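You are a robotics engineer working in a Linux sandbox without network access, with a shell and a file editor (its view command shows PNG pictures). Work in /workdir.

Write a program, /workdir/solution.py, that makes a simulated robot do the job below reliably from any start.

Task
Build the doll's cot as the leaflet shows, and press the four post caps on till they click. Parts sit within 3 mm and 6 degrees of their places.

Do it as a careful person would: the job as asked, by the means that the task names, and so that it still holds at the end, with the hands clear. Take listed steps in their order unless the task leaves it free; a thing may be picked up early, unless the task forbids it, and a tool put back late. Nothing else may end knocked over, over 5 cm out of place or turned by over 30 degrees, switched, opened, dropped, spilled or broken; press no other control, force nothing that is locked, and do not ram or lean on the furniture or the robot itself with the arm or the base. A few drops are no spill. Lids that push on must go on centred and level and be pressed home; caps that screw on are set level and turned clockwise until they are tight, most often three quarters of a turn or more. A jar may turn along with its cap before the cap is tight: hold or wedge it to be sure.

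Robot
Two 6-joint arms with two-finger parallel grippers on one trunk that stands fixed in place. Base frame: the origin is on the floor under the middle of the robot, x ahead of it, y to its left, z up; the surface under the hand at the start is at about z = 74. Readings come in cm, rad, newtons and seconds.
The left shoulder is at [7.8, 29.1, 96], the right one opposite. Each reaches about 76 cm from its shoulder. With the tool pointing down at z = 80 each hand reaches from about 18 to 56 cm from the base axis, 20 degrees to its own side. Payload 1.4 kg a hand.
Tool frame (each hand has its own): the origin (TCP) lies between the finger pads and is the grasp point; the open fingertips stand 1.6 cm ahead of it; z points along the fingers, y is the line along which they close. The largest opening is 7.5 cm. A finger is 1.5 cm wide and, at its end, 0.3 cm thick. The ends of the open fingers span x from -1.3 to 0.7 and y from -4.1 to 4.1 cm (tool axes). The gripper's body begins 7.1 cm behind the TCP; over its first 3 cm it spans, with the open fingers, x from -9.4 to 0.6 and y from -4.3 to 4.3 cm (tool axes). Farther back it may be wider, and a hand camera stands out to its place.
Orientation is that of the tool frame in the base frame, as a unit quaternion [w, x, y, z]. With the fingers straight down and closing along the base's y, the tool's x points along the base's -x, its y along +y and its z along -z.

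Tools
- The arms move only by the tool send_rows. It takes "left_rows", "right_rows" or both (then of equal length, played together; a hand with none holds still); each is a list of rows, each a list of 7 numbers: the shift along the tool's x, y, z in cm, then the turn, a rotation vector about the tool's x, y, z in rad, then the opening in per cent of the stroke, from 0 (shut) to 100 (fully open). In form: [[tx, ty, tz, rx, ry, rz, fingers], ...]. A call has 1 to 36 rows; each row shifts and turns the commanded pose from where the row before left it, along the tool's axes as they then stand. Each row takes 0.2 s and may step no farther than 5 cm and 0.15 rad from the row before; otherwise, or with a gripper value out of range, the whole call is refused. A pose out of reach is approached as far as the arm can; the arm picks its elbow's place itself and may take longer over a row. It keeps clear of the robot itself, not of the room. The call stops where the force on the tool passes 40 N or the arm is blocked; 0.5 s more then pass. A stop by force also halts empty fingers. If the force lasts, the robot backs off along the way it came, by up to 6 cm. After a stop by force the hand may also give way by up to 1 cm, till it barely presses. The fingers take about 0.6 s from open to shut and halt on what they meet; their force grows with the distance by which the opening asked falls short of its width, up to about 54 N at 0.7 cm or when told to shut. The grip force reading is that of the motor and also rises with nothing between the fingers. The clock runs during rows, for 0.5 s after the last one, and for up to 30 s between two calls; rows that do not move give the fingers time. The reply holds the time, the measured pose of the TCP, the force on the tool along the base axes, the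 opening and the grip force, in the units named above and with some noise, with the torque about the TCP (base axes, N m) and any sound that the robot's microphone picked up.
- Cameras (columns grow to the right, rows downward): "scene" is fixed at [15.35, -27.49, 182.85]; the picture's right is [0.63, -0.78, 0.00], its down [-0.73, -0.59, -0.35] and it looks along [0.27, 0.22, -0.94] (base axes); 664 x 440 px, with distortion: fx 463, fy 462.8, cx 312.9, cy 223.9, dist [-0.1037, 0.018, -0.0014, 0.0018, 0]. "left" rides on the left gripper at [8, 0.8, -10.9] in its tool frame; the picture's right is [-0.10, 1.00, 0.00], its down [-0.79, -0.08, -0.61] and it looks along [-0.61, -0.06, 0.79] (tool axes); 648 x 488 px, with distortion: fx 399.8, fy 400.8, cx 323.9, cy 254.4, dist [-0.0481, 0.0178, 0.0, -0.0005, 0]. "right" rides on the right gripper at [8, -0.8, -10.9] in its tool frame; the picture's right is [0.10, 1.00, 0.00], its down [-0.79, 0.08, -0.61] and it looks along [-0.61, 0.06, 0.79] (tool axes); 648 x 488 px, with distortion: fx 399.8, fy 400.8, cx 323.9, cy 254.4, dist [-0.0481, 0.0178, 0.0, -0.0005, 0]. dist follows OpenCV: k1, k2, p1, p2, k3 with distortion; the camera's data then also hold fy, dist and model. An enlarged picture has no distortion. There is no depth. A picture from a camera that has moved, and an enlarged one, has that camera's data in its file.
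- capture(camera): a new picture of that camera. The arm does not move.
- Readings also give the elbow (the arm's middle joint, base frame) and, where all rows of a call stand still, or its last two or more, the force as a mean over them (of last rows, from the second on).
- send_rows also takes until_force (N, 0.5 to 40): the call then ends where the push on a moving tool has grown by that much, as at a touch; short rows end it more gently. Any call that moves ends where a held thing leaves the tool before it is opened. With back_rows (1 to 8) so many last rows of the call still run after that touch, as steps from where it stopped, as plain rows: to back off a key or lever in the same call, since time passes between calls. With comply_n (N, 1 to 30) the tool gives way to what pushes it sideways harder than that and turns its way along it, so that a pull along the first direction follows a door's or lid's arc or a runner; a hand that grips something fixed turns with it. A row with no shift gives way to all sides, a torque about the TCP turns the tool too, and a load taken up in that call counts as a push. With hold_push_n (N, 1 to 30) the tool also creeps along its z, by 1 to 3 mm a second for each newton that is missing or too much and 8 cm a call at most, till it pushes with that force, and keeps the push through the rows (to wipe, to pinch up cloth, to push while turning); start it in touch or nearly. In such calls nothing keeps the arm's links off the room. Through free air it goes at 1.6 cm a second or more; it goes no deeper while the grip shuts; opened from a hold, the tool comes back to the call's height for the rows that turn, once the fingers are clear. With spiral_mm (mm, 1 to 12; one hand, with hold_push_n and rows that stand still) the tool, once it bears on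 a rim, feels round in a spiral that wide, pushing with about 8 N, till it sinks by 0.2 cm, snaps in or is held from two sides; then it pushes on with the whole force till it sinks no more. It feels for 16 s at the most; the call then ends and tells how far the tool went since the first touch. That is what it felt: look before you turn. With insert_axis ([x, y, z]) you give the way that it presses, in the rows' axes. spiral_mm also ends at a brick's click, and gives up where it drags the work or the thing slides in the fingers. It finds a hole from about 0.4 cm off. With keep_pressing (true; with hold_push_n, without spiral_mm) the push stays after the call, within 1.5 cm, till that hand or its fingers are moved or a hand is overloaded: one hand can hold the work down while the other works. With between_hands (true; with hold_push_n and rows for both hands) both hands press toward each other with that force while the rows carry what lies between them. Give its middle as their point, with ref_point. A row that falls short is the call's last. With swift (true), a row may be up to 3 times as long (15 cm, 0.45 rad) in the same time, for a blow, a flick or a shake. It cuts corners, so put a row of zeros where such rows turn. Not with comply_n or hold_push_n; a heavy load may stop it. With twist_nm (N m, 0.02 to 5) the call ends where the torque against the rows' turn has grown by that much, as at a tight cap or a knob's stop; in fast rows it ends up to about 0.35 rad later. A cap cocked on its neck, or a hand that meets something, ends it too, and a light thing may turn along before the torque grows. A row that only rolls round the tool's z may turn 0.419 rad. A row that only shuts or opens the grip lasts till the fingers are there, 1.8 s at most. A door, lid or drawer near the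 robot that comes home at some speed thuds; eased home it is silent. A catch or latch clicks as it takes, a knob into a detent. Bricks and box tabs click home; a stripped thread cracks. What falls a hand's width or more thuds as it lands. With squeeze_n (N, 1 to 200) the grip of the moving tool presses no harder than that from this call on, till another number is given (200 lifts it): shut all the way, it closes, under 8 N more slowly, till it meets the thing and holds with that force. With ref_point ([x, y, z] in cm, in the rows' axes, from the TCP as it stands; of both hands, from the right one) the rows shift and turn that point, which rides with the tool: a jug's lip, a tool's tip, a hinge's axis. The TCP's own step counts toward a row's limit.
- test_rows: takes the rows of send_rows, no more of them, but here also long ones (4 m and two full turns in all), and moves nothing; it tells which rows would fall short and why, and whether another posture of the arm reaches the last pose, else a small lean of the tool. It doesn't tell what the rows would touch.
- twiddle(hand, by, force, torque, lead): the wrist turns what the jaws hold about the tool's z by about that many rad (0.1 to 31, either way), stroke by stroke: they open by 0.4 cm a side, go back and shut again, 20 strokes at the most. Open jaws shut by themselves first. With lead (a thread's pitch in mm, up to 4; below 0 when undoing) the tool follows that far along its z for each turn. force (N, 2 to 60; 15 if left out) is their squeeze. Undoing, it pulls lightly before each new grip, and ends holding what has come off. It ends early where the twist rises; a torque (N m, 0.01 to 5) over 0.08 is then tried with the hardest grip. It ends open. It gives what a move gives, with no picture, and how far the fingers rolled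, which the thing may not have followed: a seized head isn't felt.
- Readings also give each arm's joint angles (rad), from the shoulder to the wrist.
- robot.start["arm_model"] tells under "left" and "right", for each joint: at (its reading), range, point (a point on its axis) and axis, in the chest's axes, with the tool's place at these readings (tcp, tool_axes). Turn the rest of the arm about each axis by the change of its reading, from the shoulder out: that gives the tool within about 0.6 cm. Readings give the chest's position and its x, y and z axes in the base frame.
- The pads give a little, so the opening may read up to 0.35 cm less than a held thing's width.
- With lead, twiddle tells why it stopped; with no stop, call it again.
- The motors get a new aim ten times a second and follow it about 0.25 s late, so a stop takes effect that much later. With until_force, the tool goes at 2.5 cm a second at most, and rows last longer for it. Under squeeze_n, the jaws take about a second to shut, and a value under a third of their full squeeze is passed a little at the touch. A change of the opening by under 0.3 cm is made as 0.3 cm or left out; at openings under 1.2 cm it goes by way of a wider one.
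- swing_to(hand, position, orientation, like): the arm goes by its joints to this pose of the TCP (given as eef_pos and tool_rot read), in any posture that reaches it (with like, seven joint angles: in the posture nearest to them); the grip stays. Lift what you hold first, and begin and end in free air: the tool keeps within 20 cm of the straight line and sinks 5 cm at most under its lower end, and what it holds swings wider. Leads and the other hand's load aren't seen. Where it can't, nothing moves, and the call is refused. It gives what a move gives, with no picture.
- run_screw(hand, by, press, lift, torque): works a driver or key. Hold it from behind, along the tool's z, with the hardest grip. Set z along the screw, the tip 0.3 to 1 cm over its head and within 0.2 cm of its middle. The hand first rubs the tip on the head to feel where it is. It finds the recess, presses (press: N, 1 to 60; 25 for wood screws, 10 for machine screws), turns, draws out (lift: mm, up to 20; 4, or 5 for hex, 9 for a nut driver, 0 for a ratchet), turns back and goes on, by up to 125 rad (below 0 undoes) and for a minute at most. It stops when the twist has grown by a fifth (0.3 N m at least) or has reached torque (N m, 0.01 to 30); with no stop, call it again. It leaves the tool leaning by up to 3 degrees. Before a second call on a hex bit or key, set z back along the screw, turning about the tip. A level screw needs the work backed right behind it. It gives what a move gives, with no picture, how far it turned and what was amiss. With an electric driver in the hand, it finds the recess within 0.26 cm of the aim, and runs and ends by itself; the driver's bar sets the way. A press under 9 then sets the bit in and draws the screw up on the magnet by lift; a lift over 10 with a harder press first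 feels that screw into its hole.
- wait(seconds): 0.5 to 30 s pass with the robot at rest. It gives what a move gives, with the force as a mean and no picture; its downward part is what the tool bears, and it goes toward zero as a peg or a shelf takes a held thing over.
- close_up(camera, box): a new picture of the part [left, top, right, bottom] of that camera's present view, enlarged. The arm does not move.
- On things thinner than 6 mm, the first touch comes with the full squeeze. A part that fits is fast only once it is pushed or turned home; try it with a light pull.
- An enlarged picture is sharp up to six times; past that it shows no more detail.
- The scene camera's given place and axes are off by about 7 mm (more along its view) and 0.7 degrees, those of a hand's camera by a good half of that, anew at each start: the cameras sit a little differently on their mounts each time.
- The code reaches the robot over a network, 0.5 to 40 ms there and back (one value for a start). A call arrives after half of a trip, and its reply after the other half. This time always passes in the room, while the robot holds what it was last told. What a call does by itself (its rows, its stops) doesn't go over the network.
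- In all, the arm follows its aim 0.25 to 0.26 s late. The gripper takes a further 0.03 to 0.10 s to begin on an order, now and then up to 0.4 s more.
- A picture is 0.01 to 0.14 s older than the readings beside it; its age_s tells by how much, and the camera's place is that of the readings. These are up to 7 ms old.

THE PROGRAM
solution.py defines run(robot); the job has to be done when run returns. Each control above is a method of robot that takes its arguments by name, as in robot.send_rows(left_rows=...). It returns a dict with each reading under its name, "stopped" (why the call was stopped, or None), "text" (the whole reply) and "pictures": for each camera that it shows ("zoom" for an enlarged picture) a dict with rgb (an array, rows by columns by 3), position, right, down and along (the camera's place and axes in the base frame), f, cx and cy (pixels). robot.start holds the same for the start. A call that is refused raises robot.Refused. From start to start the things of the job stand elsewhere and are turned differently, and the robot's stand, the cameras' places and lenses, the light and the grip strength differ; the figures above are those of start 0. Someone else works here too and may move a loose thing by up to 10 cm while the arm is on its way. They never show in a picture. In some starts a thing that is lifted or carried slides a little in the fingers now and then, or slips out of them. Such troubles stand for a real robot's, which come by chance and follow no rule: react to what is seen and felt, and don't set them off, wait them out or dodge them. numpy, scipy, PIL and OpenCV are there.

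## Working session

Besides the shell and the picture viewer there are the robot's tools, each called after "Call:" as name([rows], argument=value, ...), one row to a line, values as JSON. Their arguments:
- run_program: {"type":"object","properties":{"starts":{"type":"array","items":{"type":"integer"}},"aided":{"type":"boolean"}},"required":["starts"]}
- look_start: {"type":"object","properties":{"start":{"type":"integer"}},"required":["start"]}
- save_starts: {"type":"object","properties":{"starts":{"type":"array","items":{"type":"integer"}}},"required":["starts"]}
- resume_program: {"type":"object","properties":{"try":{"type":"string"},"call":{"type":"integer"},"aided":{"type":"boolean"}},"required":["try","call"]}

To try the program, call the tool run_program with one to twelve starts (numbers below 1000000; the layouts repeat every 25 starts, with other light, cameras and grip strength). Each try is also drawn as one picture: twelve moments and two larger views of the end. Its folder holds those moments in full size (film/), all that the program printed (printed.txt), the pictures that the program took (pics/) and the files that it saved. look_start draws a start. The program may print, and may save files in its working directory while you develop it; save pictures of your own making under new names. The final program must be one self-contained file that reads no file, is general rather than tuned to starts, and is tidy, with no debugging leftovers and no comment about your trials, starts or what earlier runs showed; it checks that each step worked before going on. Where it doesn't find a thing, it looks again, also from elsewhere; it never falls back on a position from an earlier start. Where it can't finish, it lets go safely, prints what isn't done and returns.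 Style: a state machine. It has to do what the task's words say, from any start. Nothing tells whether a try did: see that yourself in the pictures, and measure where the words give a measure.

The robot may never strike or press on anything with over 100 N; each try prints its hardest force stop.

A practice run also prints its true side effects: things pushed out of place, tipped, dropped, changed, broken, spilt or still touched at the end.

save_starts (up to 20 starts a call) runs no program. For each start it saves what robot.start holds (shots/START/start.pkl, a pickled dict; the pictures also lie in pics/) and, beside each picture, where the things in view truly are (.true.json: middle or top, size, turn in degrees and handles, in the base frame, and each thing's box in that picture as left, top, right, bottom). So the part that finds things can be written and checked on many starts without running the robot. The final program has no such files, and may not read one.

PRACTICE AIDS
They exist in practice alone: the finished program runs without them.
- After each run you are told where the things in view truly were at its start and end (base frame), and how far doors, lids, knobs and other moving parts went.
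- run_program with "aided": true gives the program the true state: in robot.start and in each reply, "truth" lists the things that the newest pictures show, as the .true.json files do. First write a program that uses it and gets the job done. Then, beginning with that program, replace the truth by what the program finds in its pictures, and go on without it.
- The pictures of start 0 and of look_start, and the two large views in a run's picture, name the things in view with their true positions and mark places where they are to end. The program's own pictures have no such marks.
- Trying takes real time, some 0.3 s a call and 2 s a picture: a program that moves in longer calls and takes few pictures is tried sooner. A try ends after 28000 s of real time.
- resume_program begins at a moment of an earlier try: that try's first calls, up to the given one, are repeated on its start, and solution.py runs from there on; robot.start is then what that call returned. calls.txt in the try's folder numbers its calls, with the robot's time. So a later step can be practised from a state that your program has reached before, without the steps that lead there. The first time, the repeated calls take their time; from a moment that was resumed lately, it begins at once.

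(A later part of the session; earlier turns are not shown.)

Call:
run_program(starts=[105,106,107,108,113,114,115,116], aided=true)

```text
start 105: the program ran to its end; ended at 1539 s after 1177 calls; force stops 0; side effects: none; picture: runs/028_start105/film.png
truly, at the start (base frame, cm): cot frame middle [37.0, -24.7, 82.0], turned -102.0 degrees; bed slat middle [47.3, -46.3, 74.5], turned 63.0 degrees; bed slat middle [58.4, -42.3, 74.5], turned -162.0 degrees; bed slat middle [63.5, -59.7, 74.5], turned 18.0 degrees; headboard middle [50.1, 6.1, 80.2], turned -86.0 degrees; footboard middle [50.7, -1.5, 78.7], turned -86.0 degrees; cot spindle middle [34.6, 16.6, 80.6], turned 180.0 degrees; cot spindle middle [34.6, 12.1, 80.6], turned 180.0 degrees; cot spindle middle [34.6, 7.6, 80.6], turned 180.0 degrees; cot spindle middle [34.6, 3.1, 80.6], turned 180.0 degrees; cot spindle middle [39.6, 16.6, 80.6], turned 180.0 degrees; cot spindle middle [39.6, 12.1, 80.6], turned 180.0 degrees; cot spindle middle [39.6, 7.6, 80.6], turned 180.0 degrees; cot spindle middle [39.6, 3.1, 80.6], turned 180.0 degrees; top rail middle [29.7, -56.5, 74.7], turned -96.0 degrees; top rail middle [41.0, -65.4, 74.7], turned 71.0 degrees
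truly, at the end (base frame, cm): cot frame middle [37.1, -24.6, 82.0], turned -101.0 degrees; bed slat middle [38.4, -18.0, 78.3], turned 79.0 degrees; bed slat middle [35.8, -31.3, 78.3], turned -101.0 degrees; bed slat middle [37.1, -24.6, 78.3], turned 79.0 degrees; headboard middle [39.4, -13.0, 84.4], turned -101.0 degrees; footboard middle [34.8, -36.2, 82.9], turned -101.0 degrees; cot spindle middle [44.8, -19.1, 83.2], turned 124.0 degrees; cot spindle middle [43.8, -23.6, 83.2], turned 101.0 degrees; cot spindle middle [30.4, -25.6, 83.2], turned -12.0 degrees; cot spindle middle [31.3, -21.1, 83.2], turned 78.0 degrees; cot spindle middle [32.2, -16.6, 83.2], turned 124.0 degrees; cot spindle middle [43.0, -28.1, 83.2], turned 145.0 degrees; cot spindle middle [42.1, -32.6, 83.2], turned 78.0 degrees; cot spindle middle [29.5, -30.2, 83.2], turned 34.0 degrees; top rail middle [30.9, -23.3, 88.2], turned 79.0 degrees; top rail middle [43.4, -25.8, 88.2], turned -101.0 degrees
Setback: the hand is held up at the spindle.
The cot is built.
filled 19 [1177] [251] 60

start 106: the program ran to its end; ended at 535 s after 226 calls; force stops 0; side effects: none; picture: runs/028_start106/film.png
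truly, at the start (base frame, cm): cot frame middle [42.1, -14.1, 82.0], turned 91.0 degrees; bed slat middle [44.9, -39.0, 74.5], turned -160.0 degrees; bed slat middle [59.3, -48.8, 74.5], turned -53.0 degrees; bed slat middle [43.6, -59.9, 74.5], turned -106.0 degrees; headboard middle [44.0, 11.2, 80.2], turned -102.0 degrees; footboard middle [42.4, 3.7, 78.7], turned -102.0 degrees; cot spindle middle [26.0, 20.0, 80.6], turned 174.0 degrees; cot spindle middle [25.5, 15.5, 80.6], turned 174.0 degrees; cot spindle middle [25.1, 11.1, 80.6], turned 174.0 degrees; cot spindle middle [24.6, 6.6, 80.6], turned 174.0 degrees; cot spindle middle [30.9, 19.5, 80.6], turned 174.0 degrees; cot spindle middle [30.5, 15.0, 80.6], turned 174.0 degrees; cot spindle middle [30.0, 10.6, 80.6], turned 174.0 degrees; cot spindle middle [29.6, 6.1, 80.6], turned 174.0 degrees; top rail middle [27.3, -42.2, 74.7], turned -95.0 degrees; top rail middle [32.2, -49.4, 74.7], turned -90.0 degrees
truly, at the end (base frame, cm): cot frame middle [42.1, -14.1, 82.0], turned 91.0 degrees; bed slat middle [44.9, -39.0, 74.5], turned -160.0 degrees; bed slat middle [52.2, -53.2, 74.5], turned -120.0 degrees; bed slat middle [43.6, -59.9, 74.5], turned -106.0 degrees; headboard middle [44.0, 11.2, 80.2], turned -102.0 degrees; footboard middle [42.4, 3.7, 78.7], turned -102.0 degrees; cot spindle middle [26.0, 20.0, 80.6], turned 174.0 degrees; cot spindle middle [25.5, 15.5, 80.6], turned 174.0 degrees; cot spindle middle [25.1, 11.1, 80.6], turned 174.0 degrees; cot spindle middle [24.6, 6.6, 80.6], turned 174.0 degrees; cot spindle middle [30.9, 19.5, 80.6], turned 174.0 degrees; cot spindle middle [30.5, 15.0, 80.6], turned 174.0 degrees; cot spindle middle [30.0, 10.6, 80.6], turned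 174.0 degrees; cot spindle middle [29.6, 6.1, 80.6], turned 174.0 degrees; top rail middle [27.3, -42.2, 74.7], turned -95.0 degrees; top rail middle [32.2, -49.4, 74.7], turned -90.0 degrees
Setback: the post cap is gone.
Setback: the post cap is gone.
Setback: the post cap is gone.
Setback: the post cap is gone.
Setback: the post cap is gone.
Setback: the right arm fell short.
Setback: the post cap is gone.
Setback: the post cap is gone.
Setback: the right arm fell short.
Setback: the post cap is gone.
Not done: 3 slat, 2 headboard or footboard, 8 spindle, 2 top rail, 4 post cap
filled 0 [226] [78] 38

start 107: the program ran to its end; ended at 782 s after 518 calls; force stops 0; side effects: none; picture: runs/028_start107/film.png
truly, at the start (base frame, cm): cot frame middle [38.5, -9.7, 82.0], turned -94.0 degrees; bed slat middle [58.4, -7.5, 74.5], turned 168.0 degrees; bed slat middle [56.9, -35.8, 74.5], turned 170.0 degrees; bed slat middle [53.0, -50.9, 74.5], turned -176.0 degrees; headboard middle [53.5, 18.1, 80.2], turned -99.0 degrees; footboard middle [52.3, 10.6, 78.7], turned -99.0 degrees; cot spindle middle [31.6, 33.2, 80.6], turned 168.0 degrees; cot spindle middle [30.7, 28.8, 80.6], turned 168.0 degrees; cot spindle middle [29.8, 24.4, 80.6], turned 168.0 degrees; cot spindle middle [28.8, 20.0, 80.6], turned 168.0 degrees; cot spindle middle [36.5, 32.2, 80.6], turned 168.0 degrees; cot spindle middle [35.6, 27.8, 80.6], turned 168.0 degrees; cot spindle middle [34.6, 23.4, 80.6], turned 168.0 degrees; cot spindle middle [33.7, 19.0, 80.6], turned 168.0 degrees; top rail middle [35.7, -44.7, 74.7], turned 81.0 degrees; top rail middle [24.7, -30.7, 74.7], turned 85.0 degrees
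truly, at the end (base frame, cm): cot frame middle [38.1, -3.7, 82.0], turned -179.0 degrees; bed slat middle [38.0, -3.8, 78.3], turned -179.0 degrees; bed slat middle [44.8, -3.6, 78.3], turned -179.0 degrees; bed slat middle [31.3, -3.8, 78.3], turned 1.0 degrees; headboard middle [50.0, -3.6, 84.4], turned -179.0 degrees; footboard middle [32.2, 10.0, 77.9], turned -106.0 degrees; cot spindle middle [31.6, 33.2, 80.6], turned 168.0 degrees; cot spindle middle [30.7, 28.8, 80.6], turned 168.0 degrees; cot spindle middle [29.8, 24.4, 80.6], turned 168.0 degrees; cot spindle middle [28.8, 20.0, 80.6], turned 168.0 degrees; cot spindle middle [36.5, 32.2, 80.6], turned 168.0 degrees; cot spindle middle [35.6, 27.8, 80.6], turned 168.0 degrees; cot spindle middle [34.6, 23.4, 80.6], turned 168.0 degrees; cot spindle middle [33.7, 19.0, 80.6], turned 168.0 degrees; top rail middle [35.7, -44.7, 74.7], turned 81.0 degrees; top rail middle [24.7, -30.7, 74.7], turned 85.0 degrees
Setback: the right arm finds no free way.
Setback: the right arm finds no free way.
Setback: the right arm finds no free way.
Setback: the right arm finds no free way.
Setback: the right arm finds no free way.
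Setback: the right arm finds no free way.
Setback: the right arm finds no free way.
Setback: the right arm finds no free way.
Setback: the right arm finds no free way.
Setback: the right arm finds no free way.
Not done: 1 headboard or footboard, 8 spindle, 2 top rail, 4 post cap
filled 4 [518] [113] 66

start 108: the program ran to its end; ended at 1541 s after 1149 calls; force stops 0; side effects: none; picture: runs/028_start108/film.png
truly, at the start (base frame, cm): cot frame middle [42.8, -10.8, 82.0], turned 82.0 degrees; bed slat middle [29.3, -12.5, 74.5], turned 176.0 degrees; bed slat middle [43.7, -43.4, 74.5], turned 116.0 degrees; bed slat middle [42.9, -33.8, 74.5], turned 115.0 degrees; headboard middle [46.1, 21.1, 80.2], turned -103.0 degrees; footboard middle [44.3, 13.7, 78.7], turned -103.0 degrees; cot spindle middle [28.4, 22.7, 80.6], turned -174.0 degrees; cot spindle middle [28.8, 18.2, 80.6], turned -174.0 degrees; cot spindle middle [29.3, 13.8, 80.6], turned -174.0 degrees; cot spindle middle [29.8, 9.3, 80.6], turned -174.0 degrees; cot spindle middle [33.3, 23.2, 80.6], turned -174.0 degrees; cot spindle middle [33.8, 18.8, 80.6], turned -174.0 degrees; cot spindle middle [34.3, 14.3, 80.6], turned -174.0 degrees; cot spindle middle [34.7, 9.8, 80.6], turned -174.0 degrees; top rail middle [21.9, -47.6, 74.7], turned 68.0 degrees; post cap middle [29.2, -2.2, 75.2], turned -38.0 degrees
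truly, at the end (base frame, cm): cot frame middle [43.2, -10.8, 82.0], turned 83.0 degrees; bed slat middle [43.2, -10.9, 78.3], turned 83.0 degrees; bed slat middle [42.3, -17.5, 78.3], turned 83.0 degrees; headboard middle [41.7, -22.6, 84.4], turned 83.0 degrees; footboard middle [44.7, 0.9, 82.9], turned -97.0 degrees; cot spindle middle [49.3, -14.0, 83.2], turned 105.0 degrees; cot spindle middle [48.7, -18.5, 83.2], turned 105.0 degrees; cot spindle middle [36.0, -16.9, 83.2], turned -143.0 degrees; cot spindle middle [37.2, -7.7, 83.2], turned 128.0 degrees; cot spindle middle [37.8, -3.2, 83.2], turned 172.0 degrees; cot spindle middle [49.9, -9.4, 83.2], turned 128.0 degrees; cot spindle middle [36.6, -12.3, 83.2], turned -118.0 degrees; top rail middle [36.9, -10.0, 88.2], turned -97.0 degrees; top rail middle [49.6, -11.6, 88.2], turned 83.0 degrees; post cap middle [35.3, -21.8, 90.1], turned -21.0 degrees; post cap middle [48.0, -23.5, 90.1], turned 159.0 degrees
The cot is built.
filled 19 [1149] [230] 71

start 113: the program did not end by itself; ended at 9470 s after 3654 calls; force stops 0; side effects: cot rail0 is still touched; cot rail1 is still touched; picture: runs/028_start113/film.png
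truly, at the start (base frame, cm): cot frame middle [42.9, -6.6, 82.0], turned -4.0 degrees; bed slat middle [54.8, -36.3, 74.5], turned -100.0 degrees; bed slat middle [33.4, -22.1, 74.5], turned 87.0 degrees; bed slat middle [64.0, -16.6, 74.5], turned -161.0 degrees; headboard middle [63.0, 13.5, 80.2], turned -82.0 degrees; footboard middle [64.2, 6.0, 78.7], turned -82.0 degrees; cot spindle middle [36.4, 24.9, 80.6], turned -168.0 degrees; cot spindle middle [37.3, 20.5, 80.6], turned -168.0 degrees; cot spindle middle [38.2, 16.1, 80.6], turned -168.0 degrees; cot spindle middle [39.1, 11.7, 80.6], turned -168.0 degrees; cot spindle middle [41.3, 25.9, 80.6], turned -168.0 degrees; cot spindle middle [42.2, 21.5, 80.6], turned -168.0 degrees; cot spindle middle [43.1, 17.1, 80.6], turned -168.0 degrees; cot spindle middle [44.0, 12.7, 80.6], turned -168.0 degrees; top rail middle [37.4, -46.3, 74.7], turned -87.0 degrees; top rail middle [43.5, -44.4, 74.7], turned -92.0 degrees
truly, at the end (base frame, cm): cot frame middle [30.9, 1.3, 80.3], turned -10.0 degrees; bed slat middle [24.8, 2.4, 75.6], turned -10.0 degrees; bed slat middle [31.5, 1.2, 76.7], turned 170.0 degrees; bed slat middle [38.1, 0.1, 77.7], turned -10.0 degrees; headboard middle [42.1, -0.7, 84.6], turned 170.0 degrees; footboard middle [19.2, 3.3, 79.4], turned 170.0 degrees; cot spindle middle [33.7, 7.2, 82.1], turned -155.0 degrees; cot spindle middle [24.8, 8.7, 80.6], turned 114.0 degrees; cot spindle middle [31.9, -5.4, 81.7], turned 114.0 degrees; cot spindle middle [36.4, -6.1, 82.5], turned 114.0 degrees; cot spindle middle [29.2, 7.9, 81.3], turned -178.0 degrees; cot spindle middle [38.2, 6.4, 82.8], turned -133.0 degrees; cot spindle middle [23.0, -3.9, 80.3], turned 114.0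 degrees; cot spindle middle [27.4, -4.6, 81.0], turned 91.0 degrees; top rail middle [28.9, -5.0, 86.3], turned -10.0 degrees; top rail middle [27.8, -40.8, 96.8], turned -25.0 degrees
Setback: the top rail sticks.
Setback: the frame is gone.
Setback: the right arm stopped in row 7 (right hand): the held thing left the tool; the commanded pose is now the measured one.
Setback: the right arm stopped in row 6 (right hand): the held thing left the tool; the commanded pose is now the measured one.
Setback: the frame is gone.
Setback: the frame is gone.
Setback: the frame is gone.
Setback: the frame is gone.
Setback: the frame is gone.

start 114: the program ran to its end; ended at 544 s after 365 calls; force stops 0; side effects: none; picture: runs/028_start114/film.png
truly, at the start (base frame, cm): cot frame middle [53.6, -6.2, 82.0], turned 3.0 degrees; bed slat middle [46.5, -27.6, 74.5], turned 2.0 degrees; bed slat middle [65.4, -36.7, 74.5], turned -89.0 degrees; bed slat middle [53.5, -44.3, 74.5], turned -117.0 degrees; headboard middle [58.1, 26.3, 80.2], turned -119.0 degrees; footboard middle [54.4, 19.6, 78.7], turned -119.0 degrees; cot spindle middle [35.2, 36.1, 80.6], turned 175.0 degrees; cot spindle middle [34.8, 31.6, 80.6], turned 175.0 degrees; cot spindle middle [34.5, 27.1, 80.6], turned 175.0 degrees; cot spindle middle [34.1, 22.7, 80.6], turned 175.0 degrees; cot spindle middle [40.2, 35.7, 80.6], turned 175.0 degrees; cot spindle middle [39.8, 31.2, 80.6], turned 175.0 degrees; cot spindle middle [39.4, 26.7, 80.6], turned 175.0 degrees; cot spindle middle [39.1, 22.2, 80.6], turned 175.0 degrees; top rail middle [41.5, -35.0, 74.7], turned -90.0 degrees; top rail middle [48.8, -55.3, 74.7], turned -5.0 degrees
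truly, at the end (base frame, cm): cot frame middle [40.6, 3.7, 82.0], turned 88.0 degrees; bed slat middle [40.7, 10.4, 78.3], turned -92.0 degrees; bed slat middle [65.4, -36.7, 74.5], turned -89.0 degrees; bed slat middle [40.3, -3.1, 78.3], turned -92.0 degrees; headboard middle [58.1, 26.3, 80.2], turned -119.0 degrees; footboard middle [54.4, 19.6, 78.7], turned -119.0 degrees; cot spindle middle [35.2, 36.1, 80.6], turned 175.0 degrees; cot spindle middle [34.8, 31.6, 80.6], turned 175.0 degrees; cot spindle middle [34.5, 27.1, 80.6], turned 175.0 degrees; cot spindle middle [34.1, 22.7, 80.6], turned 175.0 degrees; cot spindle middle [40.2, 35.7, 80.6], turned 175.0 degrees; cot spindle middle [39.8, 31.2, 80.6], turned 175.0 degrees; cot spindle middle [39.4, 26.7, 80.6], turned 175.0 degrees; cot spindle middle [39.1, 22.2, 80.6], turned 175.0 degrees; top rail middle [41.5, -35.0, 74.7], turned -90.0 degrees; top rail middle [48.8, -55.3, 74.7], turned -5.0 degrees
Setback: there is no way to go on.
Setback: there is no way to go on.
Setback: there is no way to go on.
Setback: there is no way to go on.
Setback: there is no way to go on.
Setback: there is no way to go on.
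Setback: there is no way to go on.
Setback: there is no way to go on.
Setback: there is no way to go on.
Setback: there is no way to go on.
Not done: 1 slat, 2 headboard or footboard, 8 spindle, 2 top rail, 4 post cap
filled 2 [365] [96] 63

start 115: the program ran to its end; ended at 2093 s after 1691 calls; force stops 0; side effects: none; picture: runs/028_start115/film.png
truly, at the start (base frame, cm): cot frame middle [46.1, -3.0, 82.0], turned 8.0 degrees; bed slat middle [43.1, -29.5, 74.5], turned -83.0 degrees; bed slat middle [55.6, -35.8, 74.5], turned -109.0 degrees; bed slat middle [43.7, -41.5, 74.5], turned 14.0 degrees; headboard middle [56.3, 21.0, 80.2], turned -119.0 degrees; footboard middle [52.6, 14.3, 78.7], turned -119.0 degrees; cot spindle middle [33.1, 26.6, 80.6], turned 177.0 degrees; cot spindle middle [32.8, 22.1, 80.6], turned 177.0 degrees; cot spindle middle [32.6, 17.6, 80.6], turned 177.0 degrees; cot spindle middle [32.3, 13.1, 80.6], turned 177.0 degrees; cot spindle middle [38.1, 26.3, 80.6], turned 177.0 degrees; cot spindle middle [37.8, 21.8, 80.6], turned 177.0 degrees; cot spindle middle [37.6, 17.3, 80.6], turned 177.0 degrees; cot spindle middle [37.3, 12.8, 80.6], turned 177.0 degrees; top rail middle [34.0, -40.0, 74.7], turned -91.0 degrees; top rail middle [29.0, -42.5, 74.7], turned -91.0 degrees
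truly, at the end (base frame, cm): cot frame middle [37.6, -3.1, 82.0], turned 16.0 degrees; bed slat middle [37.6, -3.0, 78.3], turned 16.0 degrees; bed slat middle [31.1, -5.0, 78.3], turned 16.0 degrees; bed slat middle [44.2, -1.3, 78.3], turned -165.0 degrees; headboard middle [49.1, 0.1, 84.4], turned -164.0 degrees; footboard middle [26.1, -6.3, 82.9], turned -164.0 degrees; cot spindle middle [46.0, -7.4, 83.2], turned 105.0 degrees; cot spindle middle [42.5, 4.9, 83.2], turned 151.0 degrees; top rail middle [35.9, 3.0, 88.2], turned 16.0 degrees; top rail middle [39.4, -9.3, 88.2], turned 16.0 degrees; post cap middle [47.3, 6.3, 90.1], turned -153.0 degrees; post cap middle [27.9, -12.5, 90.1], turned 117.0 degrees; post cap middle [24.4, -0.2, 90.1], turned 83.0 degrees; post cap middle [50.8, -6.1, 90.1], turned 84.0 degrees; drilled block middle [34.9, 19.7, 75.2], turned -92.0 degrees; kit box right lid wing middle [26.7, 75.7, 74.1], turned to 0.0 degrees (shut 90.0, open 0.0)
truly, parts that move: kit box right lid wing turns from 90 (shut) to 0 (open) degrees: 0 at the start, 0 to 0 on the way, 0 at the end
Setback: the slat does not go in.
Setback: the slat does not go in.
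The cot is built.
filled 19 [1691] [351] 86

start 116: the program ran to its end; ended at 2700 s after 2232 calls; force stops 0; side effects: none; picture: runs/028_start116/film.png
truly, at the start (base frame, cm): cot frame middle [47.9, -11.4, 82.0], turned 180.0 degrees; bed slat middle [58.7, -42.0, 74.5], turned -137.0 degrees; bed slat middle [25.7, -31.5, 74.5], turned -4.0 degrees; bed slat middle [58.6, -54.8, 74.5], turned -90.0 degrees; headboard middle [46.6, 16.6, 80.2], turned -83.0 degrees; footboard middle [47.5, 9.0, 78.7], turned -83.0 degrees; cot spindle middle [31.0, 20.0, 80.6], turned 161.0 degrees; cot spindle middle [29.5, 15.8, 80.6], turned 161.0 degrees; cot spindle middle [28.0, 11.5, 80.6], turned 161.0 degrees; cot spindle middle [26.5, 7.3, 80.6], turned 161.0 degrees; cot spindle middle [35.7, 18.4, 80.6], turned 161.0 degrees; cot spindle middle [34.2, 14.1, 80.6], turned 161.0 degrees; cot spindle middle [32.7, 9.9, 80.6], turned 161.0 degrees; cot spindle middle [31.2, 5.6, 80.6], turned 161.0 degrees; top rail middle [31.0, -50.5, 74.7], turned -89.0 degrees; top rail middle [43.5, -52.2, 74.7], turned -70.0 degrees
truly, at the end (base frame, cm): cot frame middle [37.2, -14.2, 82.0], turned -132.0 degrees; bed slat middle [37.2, -14.3, 78.3], turned 48.0 degrees; bed slat middle [32.6, -19.1, 78.3], turned 48.0 degrees; bed slat middle [41.7, -9.1, 78.3], turned -132.0 degrees; headboard middle [45.2, -5.3, 84.4], turned -132.0 degrees; footboard middle [29.3, -23.0, 82.9], turned -132.0 degrees; cot spindle middle [37.1, -4.7, 83.2], turned 138.0 degrees; cot spindle middle [46.6, -13.3, 83.2], turned 138.0 degrees; cot spindle middle [43.5, -16.8, 83.2], turned 138.0 degrees; cot spindle middle [27.8, -15.0, 83.2],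 turned 2.0 degrees; cot spindle middle [34.0, -8.2, 83.2], turned 138.0 degrees; cot spindle middle [40.4, -20.2, 83.2], turned 138.0 degrees; cot spindle middle [30.9, -11.6, 83.2], turned 154.0 degrees; cot spindle middle [37.3, -23.6, 83.2], turned 138.0 degrees; top rail middle [32.5, -9.9, 88.2], turned 48.0 degrees; top rail middle [41.9, -18.5, 88.2], turned 48.0 degrees
Setback: the slat does not go in.
Setback: the slat does not go in.
Setback: the slat does not go in.
Setback: the slat does not go in.
Setback: the right arm fell short.
The cot is built.
filled 19 [2232] [461] 153
```

```bash
cd /workdir; cat /tmp/dry.txt | cut -c1-250; cat tools/brief.py | head -40; head -c 5000 runs/028_start106/log.txt | cut -c1-200 | tail -50
```

```text
0: drag:slat set_: cap set_:rame t t t d d e e e <held spindle enter 31> <placed spindle 14> e e e e e l l p p p p {The cot is built.} [3957, 582] 34s
1: drag:slat set_:rame t t t d d e e e <frame enter 98> <held spindle enter 27> <placed spindle 5> e e e e e <frame carry 81> l l p <frame carry 93> <frame enter 97> p p p {The cot is built.} [3493, 545] 27s
2: set_:slat set_:rail set_: cap set_:rame t t t hand:oard d d <frame carry 99> e e e e e e e <held spindle enter 30> <placed spindle 14> e <frame carry 74> <frame enter 72> l l p <frame carry 77> <frame enter 74> p p p {The cot is built.} [4080, 615
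3: set_:slat set_: cap set_:rame t t t d hand:oard d <frame enter 90> e <frame enter 94> e e e <held spindle enter 31> <placed spindle 14> e e e e <frame carry 72> <frame carry 98> <frame enter 95> l l <frame carry 77> <frame enter 76> p <frame carry
4: drag:slat set_:slat set_:rail set_:rame t t t d <frame dip 90> d e e e <frame enter 98> <held spindle enter 25> <placed spindle 4> e e e e e <frame carry 75> l l p <frame carry 93> <frame enter 97> p p p {The cot is built.} [3760, 582] 32s
5: drag:slat set_:rame t t t d d e e e e e e <frame carry 93> <frame enter 81> e e <frame carry 81> l l p p p p {The cot is built.} [3563, 542] 29s
6: set_:slat set_:rame <gap grip 0.1> set_: cap <gap set_down -0.1> <gap set_down -0.6> <gap set_down 0.0> t t t d d e e e e e e e e <frame carry 71> l l p p p p {The cot is built.} [3631, 569] 98s
7: set_:rame t t t d <frame dip 87> d e e e <frame enter 98> <held spindle enter 25> <placed spindle 4> e e e e e <frame carry 70> <frame enter 95> l l p p p p {The cot is built.} [3494, 534] 50s
8: set_: cap t t t d hand:oard d e e e e e e e e <frame carry 70> <frame enter 95> l l p p p p {The cot is built.} [3636, 547] 80s
9: set_:rame t t t d d <frame enter 90> e e e e e e e e <frame carry 77> <frame carry 99> <frame enter 99> l l p p p p {The cot is built.} [3471, 536] 74s
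10: drag:slat set_: cap set_:rame drag:slat <gap drag -0.1> set_:slat t t t <frame dip 96> d d e e e e e e e e <frame carry 62> <frame carry 99> <frame enter 97> l l p p p p {The cot is built.} [3783, 591] 62s
11: set_:rame t t t d d e e e e e e <held spindle carry 28> <held spindle enter 22> e e l l <frame carry 77> <frame enter 75> p p p p {The cot is built.} [3528, 542] 91s
12: set_:slat set_: cap set_:rame t t t d d <frame carry 98> <frame enter 91> e e e e e e e e <frame carry 65> <frame carry 98> <frame enter 96> l l p p p p {The cot is built.} [3836, 586] 49s
13: drag:slat set_:slat set_:rame t t t d d e e e e e e e e <frame carry 83> l l p p p p {The cot is built.} [3829, 561] 28s
14: set_:rame t t t <frame dip 89> <frame dip 84> d d e e e e e e e e <frame carry 71> <frame enter 95> l l p p p <frame carry 94> <frame enter 94> p {The cot is built.} [3553, 534] 27s
15: set_: cap set_:rame t t t d d e e e e e e e e <frame carry 83> l l <frame carry 77> <frame enter 75> p <frame carry 77> <frame enter 76> p p p {The cot is built.} [3607, 549] 35s
16: set_:rame t t t d d e e e e e <frame enter 87> e e e <frame enter 98> l l <frame carry 77> <frame enter 77> p p p p {The cot is built.} [3429, 537] 34s
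17: t t t d d e e e e e e e e l l <frame carry 77> <frame enter 76> p p p p {The cot is built.} [3322, 511] 16s
18: drag:slat set_:slat set_:rail set_: cap set_:rame t set_:slat t t d <gap seat 0.1> d e e e e e e e e <frame carry 60> <frame carry 98> <frame enter 97> l l <frame carry 77> <frame enter 76> p p <frame carry 77> <frame enter 75> p p {The cot is bu
19: t t t d d e e e e e e e e <frame carry 80> l l <frame carry 94> <frame enter 98> p p p p {The cot is built.} [3319, 519] 24s
20: set_:slat set_:rame t t t d d e e e e e e e e <frame carry 79> l l <frame carry 77> <frame enter 75> p p p p {The cot is built.} [3731, 552] 49s
21: drag:rail set_:rame t t t drag:rail d d <frame carry 48> <held spindle enter 28> <placed spindle 0> e <frame enter 95> e e e <held spindle enter 27> <placed spindle 5> e e e e <frame carry 72> <frame carry 98> <frame enter 95> l l <frame carry 77
22: set_:slat set_:rame t t t d d e e e e e e e e <frame carry 79> l l <frame carry 77> <frame enter 75> p p p p {The cot is built.} [3382, 546] 25s
23: set_: cap set_:rame t t t hand:oard d d <frame carry 53> <frame enter 52> e e e e e e <held spindle enter 31> <placed spindle 14> e <held spindle carry 28> <frame enter 99> <held spindle enter 22> e <frame carry 78> <frame carry 70> <frame enter 
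"""one line per errand"""
import sys,re
for d in sys.argv[1:]:
    print('#',d); line=''
    for l in open(d+'/log.txt'):
        m=re.match(r'\[(\d+) p(\d+) (\d+)s\] +(.*)',l)
        if not m: print(l.rstrip()[:150]); continue
        c,t=m[1],m[4]; nums=lambda: [float(x) for x in re.findall(r'-?\d+\.?\d*(?:e-?\d+)?',t)]
        if t.startswith('== approach'):
            print(line); w=t.split(); line=f"{c} {w[2][0]} {re.search(r'(left|right) (.*?) \[',t)[2][-7:]} p{re.search(r'pitch (\S+)',t)[1]} c{w[-1]}"
        elif t.startswith('== hand_over'): line+=f' HAND{c}'
        elif t.startswith('== search'): line+=f' SEARCH{c}'
        elif t.startswith('== carry') and 'HAND' in line: line+=f" p{re.search(r'pitch (\S+)',t)[1]}"
        elif t.startswith('change'):
            v=nums(); 
            if max(map(abs,v[:2]))>1: line+=f" moved({v[0]:.1f},{v[1]:.1f})"
        elif t.startswith('descent'):
            v=nums()
            if max(map(abs,v[:3]))>.45: line+=f" desc({v[0]:.1f},{v[1]:.1f},{v[2]:.1f})"
        elif t.startswith('miss'): line+='.'
        elif t.startswith('press'): line+=' P'+'/'.join(f'{x:.2f}' for x in nums())
        elif t.startswith('swayed'): line+=' S'+'/'.join(f'{x:.2f}' for x in nums())
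        elif t.startswith('corners'): line+=' C'+'/'.join(f'{x:.2f}' for x in nums())
        elif t.startswith('home'): line+=f' H{nums()[0]:.2f}'
        elif t.startswith('HEARD'): line+=' '+t[6:]
        elif t.startswith('placed'): v=nums(); line+=f' ok n{v[0]:.0f} s{v[1]} z{v[4]:.2f} '+(f'T({v[8]:.1f},{v[9]:.1f},{v[10]:.1f},{v[11]:.0f})' if len(v)>11 else '')
        elif t.startswith(('set down','dragged')): v=nums(); line+=f' {t[:4]}({v[0]:.1f},{v[1]:.1f},{v[5]:.2f})'
        elif t.startswith(('TROUBLE','LOST')): line+=f' !{c} '+t[8:70]+'!'
        elif t.endswith('None') and ('held in' in t or 'loose' in t): line+=' none'+re.search(r'\d+',t)[0]
        elif 'held in' in t and 'None [' in t: line+=' heldnone'+re.search(r'\d+',t)[0]
        elif t=='end': line+=f' END {c}'
    print(line.replace('0.','.') if 0 else line)
[54 p21 25s] == grip
[56 p21 25s] descent [-0.004  0.102 -0.112  0.023  0.016 -0.003]
[58 p21 25s] grasp miss [ 0.058  0.049 -0.027 -0.008 -0.016  0.037]
[60 p21 25s] opening 3.47 3.6
[61 p21 25s] == set_down
[64 p22 25s]   held in 22 n=89 0.93 0.82 0.65 x=0.5 [-0.206  0.008  0.185 -0.001 -0.002 -0.003] ERR (array([ 0.13,  0.14, -0.26]), 0)
[72 p23 26s] frame in 23 right None [ 41.751 -13.884   1.592]
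[72 p23 26s]   loose slat 23 n=78 0.90 0.88 0.67 x=0.1
[72 p23 26s] set down [-0.159  0.238 -0.075  0.001 -0.     0.005]
[72 p23 26s] == choose
[72 p23 26s] == approach right post cap [16. -8.] to [22. -2. 74.] pitch 0.60 at [ 0.4 -0.1  2. ] cost 9.2
[75 p24 26s] frame in 24 right 91 0.95 0.94 0.54 x=0.8 [ 41.749 -13.882   1.593]
[75 p24 26s]   loose post cap 24 None
[77 p25 26s] frame in 25 right 302 0.93 0.90 0.70 x=1.1 [ 41.761 -13.862   1.593]
[77 p25 26s]   loose post cap 25 None
[79 p26 26s] frame in 26 right 91 0.99 0.99 0.94 x=0.9 [ 41.764 -13.863   1.593]
[79 p26 26s]   loose post cap 26 None
[79 p26 26s] TROUBLE the post cap is gone
[79 p26 26s] == recover
[81 p26 26s] == choose
[81 p26 26s] == search
[83 p27 27s] frame in 27 right 625 0.88 0.85 0.72 x=1.5 [ 41.763 -13.859   1.593]
[85 p28 27s] frame in 28 right 694 0.98 0.93 0.93 x=0.9 [ 41.761 -13.862   1.593]
[87 p29 27s] frame in 29 right 499 0.99 0.95 0.96 x=1.5 [ 41.767 -13.858   1.593]
[90 p30 27s] frame in 30 left 743 0.96 0.95 0.88 x=1.2 [ 41.764 -13.867   1.593]
[92 p31 27s] frame in 31 left 439 0.94 0.93 0.82 x=0.8 [ 41.762 -13.861   1.593]
[92 p31 27s] == choose
[92 p31 28s] == approach right post cap [16. -8.] to [22. -2. 74.] pitch 0.60 at [ 0.4 -0.1  2. ] cost 10.5
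[96 p32 28s] frame in 32 right 90 0.94 0.93 0.56 x=0.9 [ 41.76  -13.861   1.593]
[96 p32 28s]   loose post cap 32 None
[98 p33 28s] frame in 33 right 298 0.94 0.90 0.70 x=0.9 [ 41.764 -13.853   1.593]
[98 p33 28s]   loose post cap 33 None
[100 p34 28s] frame in 34 right 75 0.96 0.96 0.92 x=0.5 [ 41.765 -13.854   1.593]
[100 p34 28s]   loose post cap 34 None
[100 p34 28s] TROUBLE the post cap is gone
[100 p34 28s] == recover
[102 p34 28s] == choose
[102 p34 28s] == search
[104 p35 28s] frame in 35 right 711 0.98 0.97 0.91 x=1.3 [ 41.762 -13.863   1.593]
[106 p36 28s] frame in 36 right 500 0.97 0.97 0.80 x=1.2 [ 41.755 -13.873   1.593]
[108 p37 28s] frame in 37 right 579 0.94 0.88 0.89 x=1.5 [ 41.755 -13.874   1.593]
[111 p38 29s] frame in 38 left 622 0.91 0.87 0.83 x=1.6 [ 41.769 -13.883   1.593]
[113 p39 29s] frame in 39 left 554 0.94 0.91 0.76 x=1.1 [ 41.766 -13.884   1.593]
[116 p40 29s] frame in 40 right 718 0.91 0.89 0.81 x=1.5 [ 41.765 -13.889   1.592]
[118 p41 29s] frame in 41 right 230 0.97 0.95 0.92 x=1.5 [ 41.76  -13.892   1.592]
[118 p41 29s] == choose
[118 p41 29s] == approach right post cap [16. -7.] to [22. -2. 74.] pitch 0.60 at [0.5 0.  2. ] cost 10.8
[121 p42 30s] frame in 42 right 91 0.96 0.93 0.74 x=0.9 [ 41.759 -13.89    1.592]
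[121 p42 30s]   loose post cap 42 None
[123 p43 30s] frame in 43 right 294 0.94 0.90 0.80 x=1.2 [ 41.762 -13.882
```

```bash
cd /workdir; python3 tools/brief.py runs/028_start113 | cut -c1-330 | tail -12; wc runs/028_start113/log.txt runs/028_start113/calls.txt; tail -5 runs/028_start113/log.txt | cut -c1-200; tail -5 runs/028_start113/calls.txt | cut -c1-200; grep -n "== " runs/028_start113/log.txt | tail -40 | cut -c1-150
```

```text
676 r spindle p0.75 c2.5. P-0.98 H-0.08 ok n120 s0.98 z0.00 T(-0.0,-0.0,-0.1,0)
713 l spindle p0.45 c2.3.. P-1.25 H-0.07 ok n113 s0.95 z0.03 T(-0.1,-0.0,-0.1,0)
756 r spindle p0.75 c2.6. P-1.14 H0.04 ok n103 s0.99 z-0.02 T(-0.0,-0.1,-0.1,0)
794 l spindle p0.30 c1.8. P-1.15 H0.04 ok n115 s0.94 z0.07 T(-0.1,-0.1,-0.1,0)
833 l spindle p0.60 c2.3... P-1.15 H0.02 ok n120 s0.93 z0.01 T(-0.1,-0.1,-0.1,0)
882 l spindle p0.15 c1.6... P-1.11 H0.10 H0.05 ok n114 s0.99 z0.09 T(-0.1,-0.1,-0.1,0)
929 r op rail p0.15 c1.7. P-1.27 H-0.09 ok n139 s0.87 z-0.08 T(-0.1,0.0,0.0,0)
965 r op rail p0.30 c2.0... P-0.45 H1.67 H1.59 H1.52 !1011 the top rail sticks! !1021 the frame is gone! SEARCH1023 SEARCH1043 SEARCH1060 SEARCH1078 SEARCH1094 SEARCH1113 SEARCH1129 SEARCH1149 SEARCH1165 SEARCH1184 SEARCH1201 SEARCH1219 SEARCH1236 SEARCH1255 SEARCH1273 SEARCH1291 SEARCH1307 SEARCH1326 SEARCH1342 SEARCH1361 SEARC
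1915 r op rail p0.45 c2.6 !1927 the right arm stopped in row 6 (right hand): the held thing le! !1928  rail [ 46.346 -28.614  78.149]! SEARCH1930
1936 r op rail p0.75 c5.1 !1957 the frame is gone! SEARCH1959 SEARCH1980 SEARCH1998 set (0.0,-0.1,0.00)
2017 r op rail p0.75 c3.1 !2036 the frame is gone! SEARCH2038 !2053 the frame is gone! SEARCH2055 SEARCH2075 SEARCH2093 SEARCH2114 SEARCH2132 SEARCH2152 SEARCH2170 SEARCH2193 SEARCH2213 SEARCH2236 SEARCH2255 SEARCH2275 SEARCH2294 SEARCH2315 SEARCH2335 SEARCH2355 SEARCH2373 SEARCH2395 SEARCH2413 SEARCH2434 SEARCH2452 SEARCH2472 S
2967 r op rail p0.75 c4.6 desc(0.2,0.0,0.5) !2989 the frame is gone! SEARCH2991 SEARCH3012 SEARCH3032 SEARCH3053 SEARCH3075 SEARCH3099 SEARCH3120 SEARCH3144 SEARCH3164 SEARCH3186 SEARCH3207 SEARCH3228 SEARCH3248 SEARCH3273 SEARCH3291 SEARCH3314 SEARCH3334 SEARCH3357 SEARCH3377 SEARCH3400 SEARCH3421 SEARCH3444 SEARCH3466 SEARCH34
  2114  23888 136152 runs/028_start113/log.txt
  3654  14616  83215 runs/028_start113/calls.txt
  5768  38504 219367 total
[3642 p1287 2060s] == choose
[3642 p1287 2060s] == search
[3645 p1288 2063s] frame in 1288 right None [29.723  1.613  3.04 ]
[3647 p1289 2066s] frame in 1289 right None [29.723  1.613  3.04 ]
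[3650 p1290 2069s] frame in 1290 right None [29.723  1.613  3.04 ]
3650 9456.6 s capture
3651 9461.3 s send_rows
3652 9465.5 s send_rows
3653 9470.0 s send_rows
3654 9470.0 s capture
1920:[3228 p1135 1730s] == choose
1921:[3228 p1135 1730s] == search
1930:[3248 p1143 1742s] == choose
1931:[3248 p1143 1742s] == search
1940:[3273 p1151 1758s] == choose
1941:[3273 p1151 1758s] == search
1950:[3291 p1159 1771s] == choose
1951:[3291 p1159 1771s] == search
1960:[3314 p1167 1789s] == choose
1961:[3314 p1167 1789s] == search
1970:[3334 p1175 1806s] == choose
1971:[3334 p1175 1806s] == search
1980:[3357 p1183 1824s] == choose
1981:[3357 p1183 1824s] == search
1990:[3377 p1191 1843s] == choose
1991:[3377 p1191 1843s] == search
2000:[3400 p1199 1864s] == choose
2001:[3400 p1199 1864s] == search
2010:[3421 p1207 1881s] == choose
2011:[3421 p1207 1881s] == search
2020:[3444 p1215 1902s] == choose
2021:[3444 p1215 1902s] == search
2030:[3466 p1223 1916s] == choose
2031:[3466 p1223 1916s] == search
2040:[3490 p1231 1934s] == choose
2041:[3490 p1231 1934s] == search
2050:[3509 p1239 1950s] == choose
2051:[3509 p1239 1950s] == search
2060:[3534 p1247 1965s] == choose
2061:[3534 p1247 1965s] == search
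2070:[3554 p1255 1983s] == choose
2071:[3554 p1255 1983s] == search
2080:[3576 p1263 2003s] == choose
2081:[3576 p1263 2003s] == search
2090:[3597 p1271 2019s] == choose
2091:[3597 p1271 2019s] == search
2100:[3620 p1279 2043s] == choose
2101:[3620 p1279 2043s] == search
2110:[3642 p1287 2060s] == choose
2111:[3642 p1287 2060s] == search
```

View /workdir/runs/028_start113/film.png

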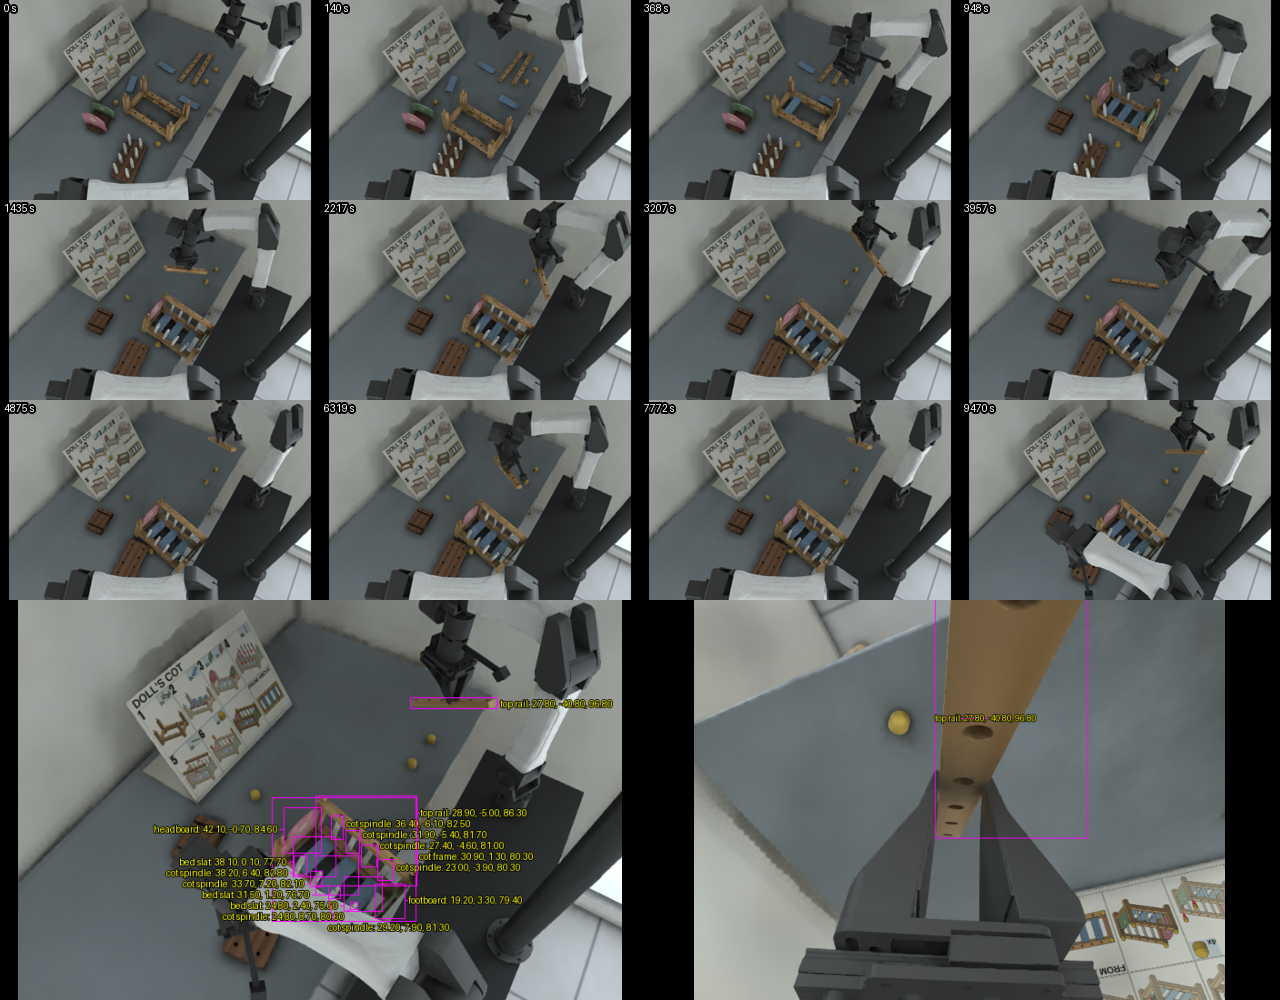

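```bash
cd /workdir && awk -F'[][ ]' '$2>=975 && $2<=1023' runs/028_start113/log.txt | cut -c1-210; python3 tools/brief.py runs/028_start113 | cut -c1-250 | head -12
```

```text
[976 p228 65s] grasp miss [-0.069  0.028  0.003  0.015  0.041 -0.039]
[978 p228 65s] opening 2.13 2.2
[979 p228 65s] == carry right top rail [ 43. -44.] to [ 0.  -6.4 13.5] pitch 0.30 at [0.  0.  1.9] cost 2.0
[982 p229 65s] frame in 229 right 373 0.93 0.90 0.73 x=1.2 [39.55  -8.564 -3.123]
[983 p230 66s]   held in 230 n=163 0.91 0.89 0.71 x=1.4 [ 0.1   -0.007  0.112  0.002 -0.004  0.004] ERR (array([-0.06, -0.02,  0.21]), 5)
[985 p231 66s] frame in 231 right 313 0.94 0.90 0.78 x=0.6 [39.551 -8.56  -3.123]
[985 p231 66s]   held in 231 n=163 0.92 0.88 0.72 x=0.3 [ 0.105 -0.009  0.116  0.002 -0.004  0.004] ERR (array([-0.01,  0.06,  0.2 ]), 1)
[985 p231 66s] == enter
[992 p232 66s] frame in 232 right 315 0.93 0.87 0.79 x=1.7 [39.558 -8.572 -3.123]
[992 p232 66s]   held in 232 n=156 0.94 0.93 0.73 x=0.4 [ 0.101 -0.004  0.134  0.002 -0.005  0.004] ERR (array([-0.05,  0.03,  0.13]), 1)
[992 p232 66s] miss [ 0.089  0.216  0.001  0.093 -0.045  0.041] seen [ 0.144  0.131  0.067  0.089 -0.049  0.015]
[997 p233 66s] frame in 233 right 325 0.97 0.92 0.85 x=1.0 [39.55  -8.565 -3.123]
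[997 p233 66s]   held in 233 n=150 0.91 0.88 0.72 x=0.2 [ 0.101 -0.005  0.135  0.002 -0.006  0.003] ERR (array([-0.02, -0.04,  0.1 ]), 1)
[997 p233 66s] miss [ 0.15  -0.219 -0.177 -0.065 -0.022 -0.01 ] seen [ 0.068 -0.141 -0.201 -0.057 -0.001  0.014]
[1002 p234 66s] frame in 234 right 319 0.96 0.92 0.80 x=0.4 [39.551 -8.568 -3.123]
[1002 p234 66s]   held in 234 n=148 0.93 0.89 0.73 x=0.1 [ 0.101 -0.005  0.137  0.002 -0.006  0.003] ERR (array([-0.07, -0.  ,  0.13]), 1)
[1002 p234 66s] miss [-0.086 -0.195  0.091 -0.027  0.025 -0.007] seen [-0.078 -0.207  0.073 -0.032  0.031 -0.014]
[1007 p234 66s]   press -0.45484258226001373
[1007 p234 66s] == seat
[1008 p234 66s]   down 1.7678001669533074
[1009 p234 66s]   home 1.6696592333926077 [-1.2, -0.5, 12.1] 
[1010 p234 66s]   home 1.5900388345664709 [-1.0, -0.9, 18.0] 
[1011 p234 66s]   home 1.5201628914521592 [-1.6, -2.2, 22.0] 
[1011 p234 66s] TROUBLE the top rail sticks
[1011 p234 66s] == recover
[1015 p234 66s] == choose
[1015 p234 66s] == carry right top rail [39. -2.] to [ 0.  -6.4 13.5] pitch 0.30 at [0.  0.  1.9] cost 6.3
[1017 p235 69s] frame in 235 right None [39.551 -8.568 -3.123]
[1019 p236 71s] frame in 236 right None [39.551 -8.568 -3.123]
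[1021 p237 73s] frame in 237 right None [39.551 -8.568 -3.123]
[1021 p237 73s] TROUBLE the frame is gone
[1021 p237 73s] == recover
[1023 p237 73s] == choose
[1023 p237 73s] == search
# runs/028_start113

53 r slat p0.55 c-0.0 none22 drag(0.0,-0.3,0.03)
71 r slat p0.08 c1.7 set (-0.1,-0.1,-0.01)
93 r ost cap p0.75 c4.4 set (-0.0,-0.1,-0.01)
117 r frame p0.00 c2.7 set (-0.2,0.2,-0.01)
139 r slat p0.38 c5.9... P-0.53/0.65 S-0.62/-0.42 C-0.60/-0.33 H0.25 H0.16 H0.06 ok n82 s1.0 z-0.10 T(-0.1,-0.1,0.0,0)
189 r slat p0.00 c1.4. P-0.68/0.59 S-0.70/-0.60 C-0.68/-0.57 H-0.14 ok n83 s0.99 z-0.07 T(-0.1,-0.1,0.0,0)
230 r slat p0.38 c5.9... P-0.52/0.69 S-0.64/-0.43 C-0.64/-0.42 H0.11 H-0.06 ok n82 s1.0 z-0.08 T(-0.0,-0.1,0.0,0)
279 l adboard p1.20 c4.5.... P-0.19/0.36 C-0.07/0.51. P-1.08/-0.62 S-1.11/-0.82 C-1.17/-0.86 H-0.17 ok n75 s0.88 z0.01 T(0.0,0.1,-0.0,0)
364 l otboard p0.80 c4.3 desc(0.6,0.2,0.5).... P-0.71/-0.20 S-0.67/-0.14 C-0.61/0.04.. P0.03/0.60 C0.11/0.76.. P-0.03/0.49 C0.04/0.61.. P-0.03/0.56 C-0.02/0.58... P-0.02/0.54 C0.02/0.62. P-0.11/0.50 C-0.06/0.59.. P-0.16/0.47 C-0.16/0.50.. P-0.62/-0.1
584 r spindle p0.60 c2.2. P-1.25 H-0.08 ok n118 s0.95 z-0.02 T(-0.1,-0.1,-0.1,0)
```

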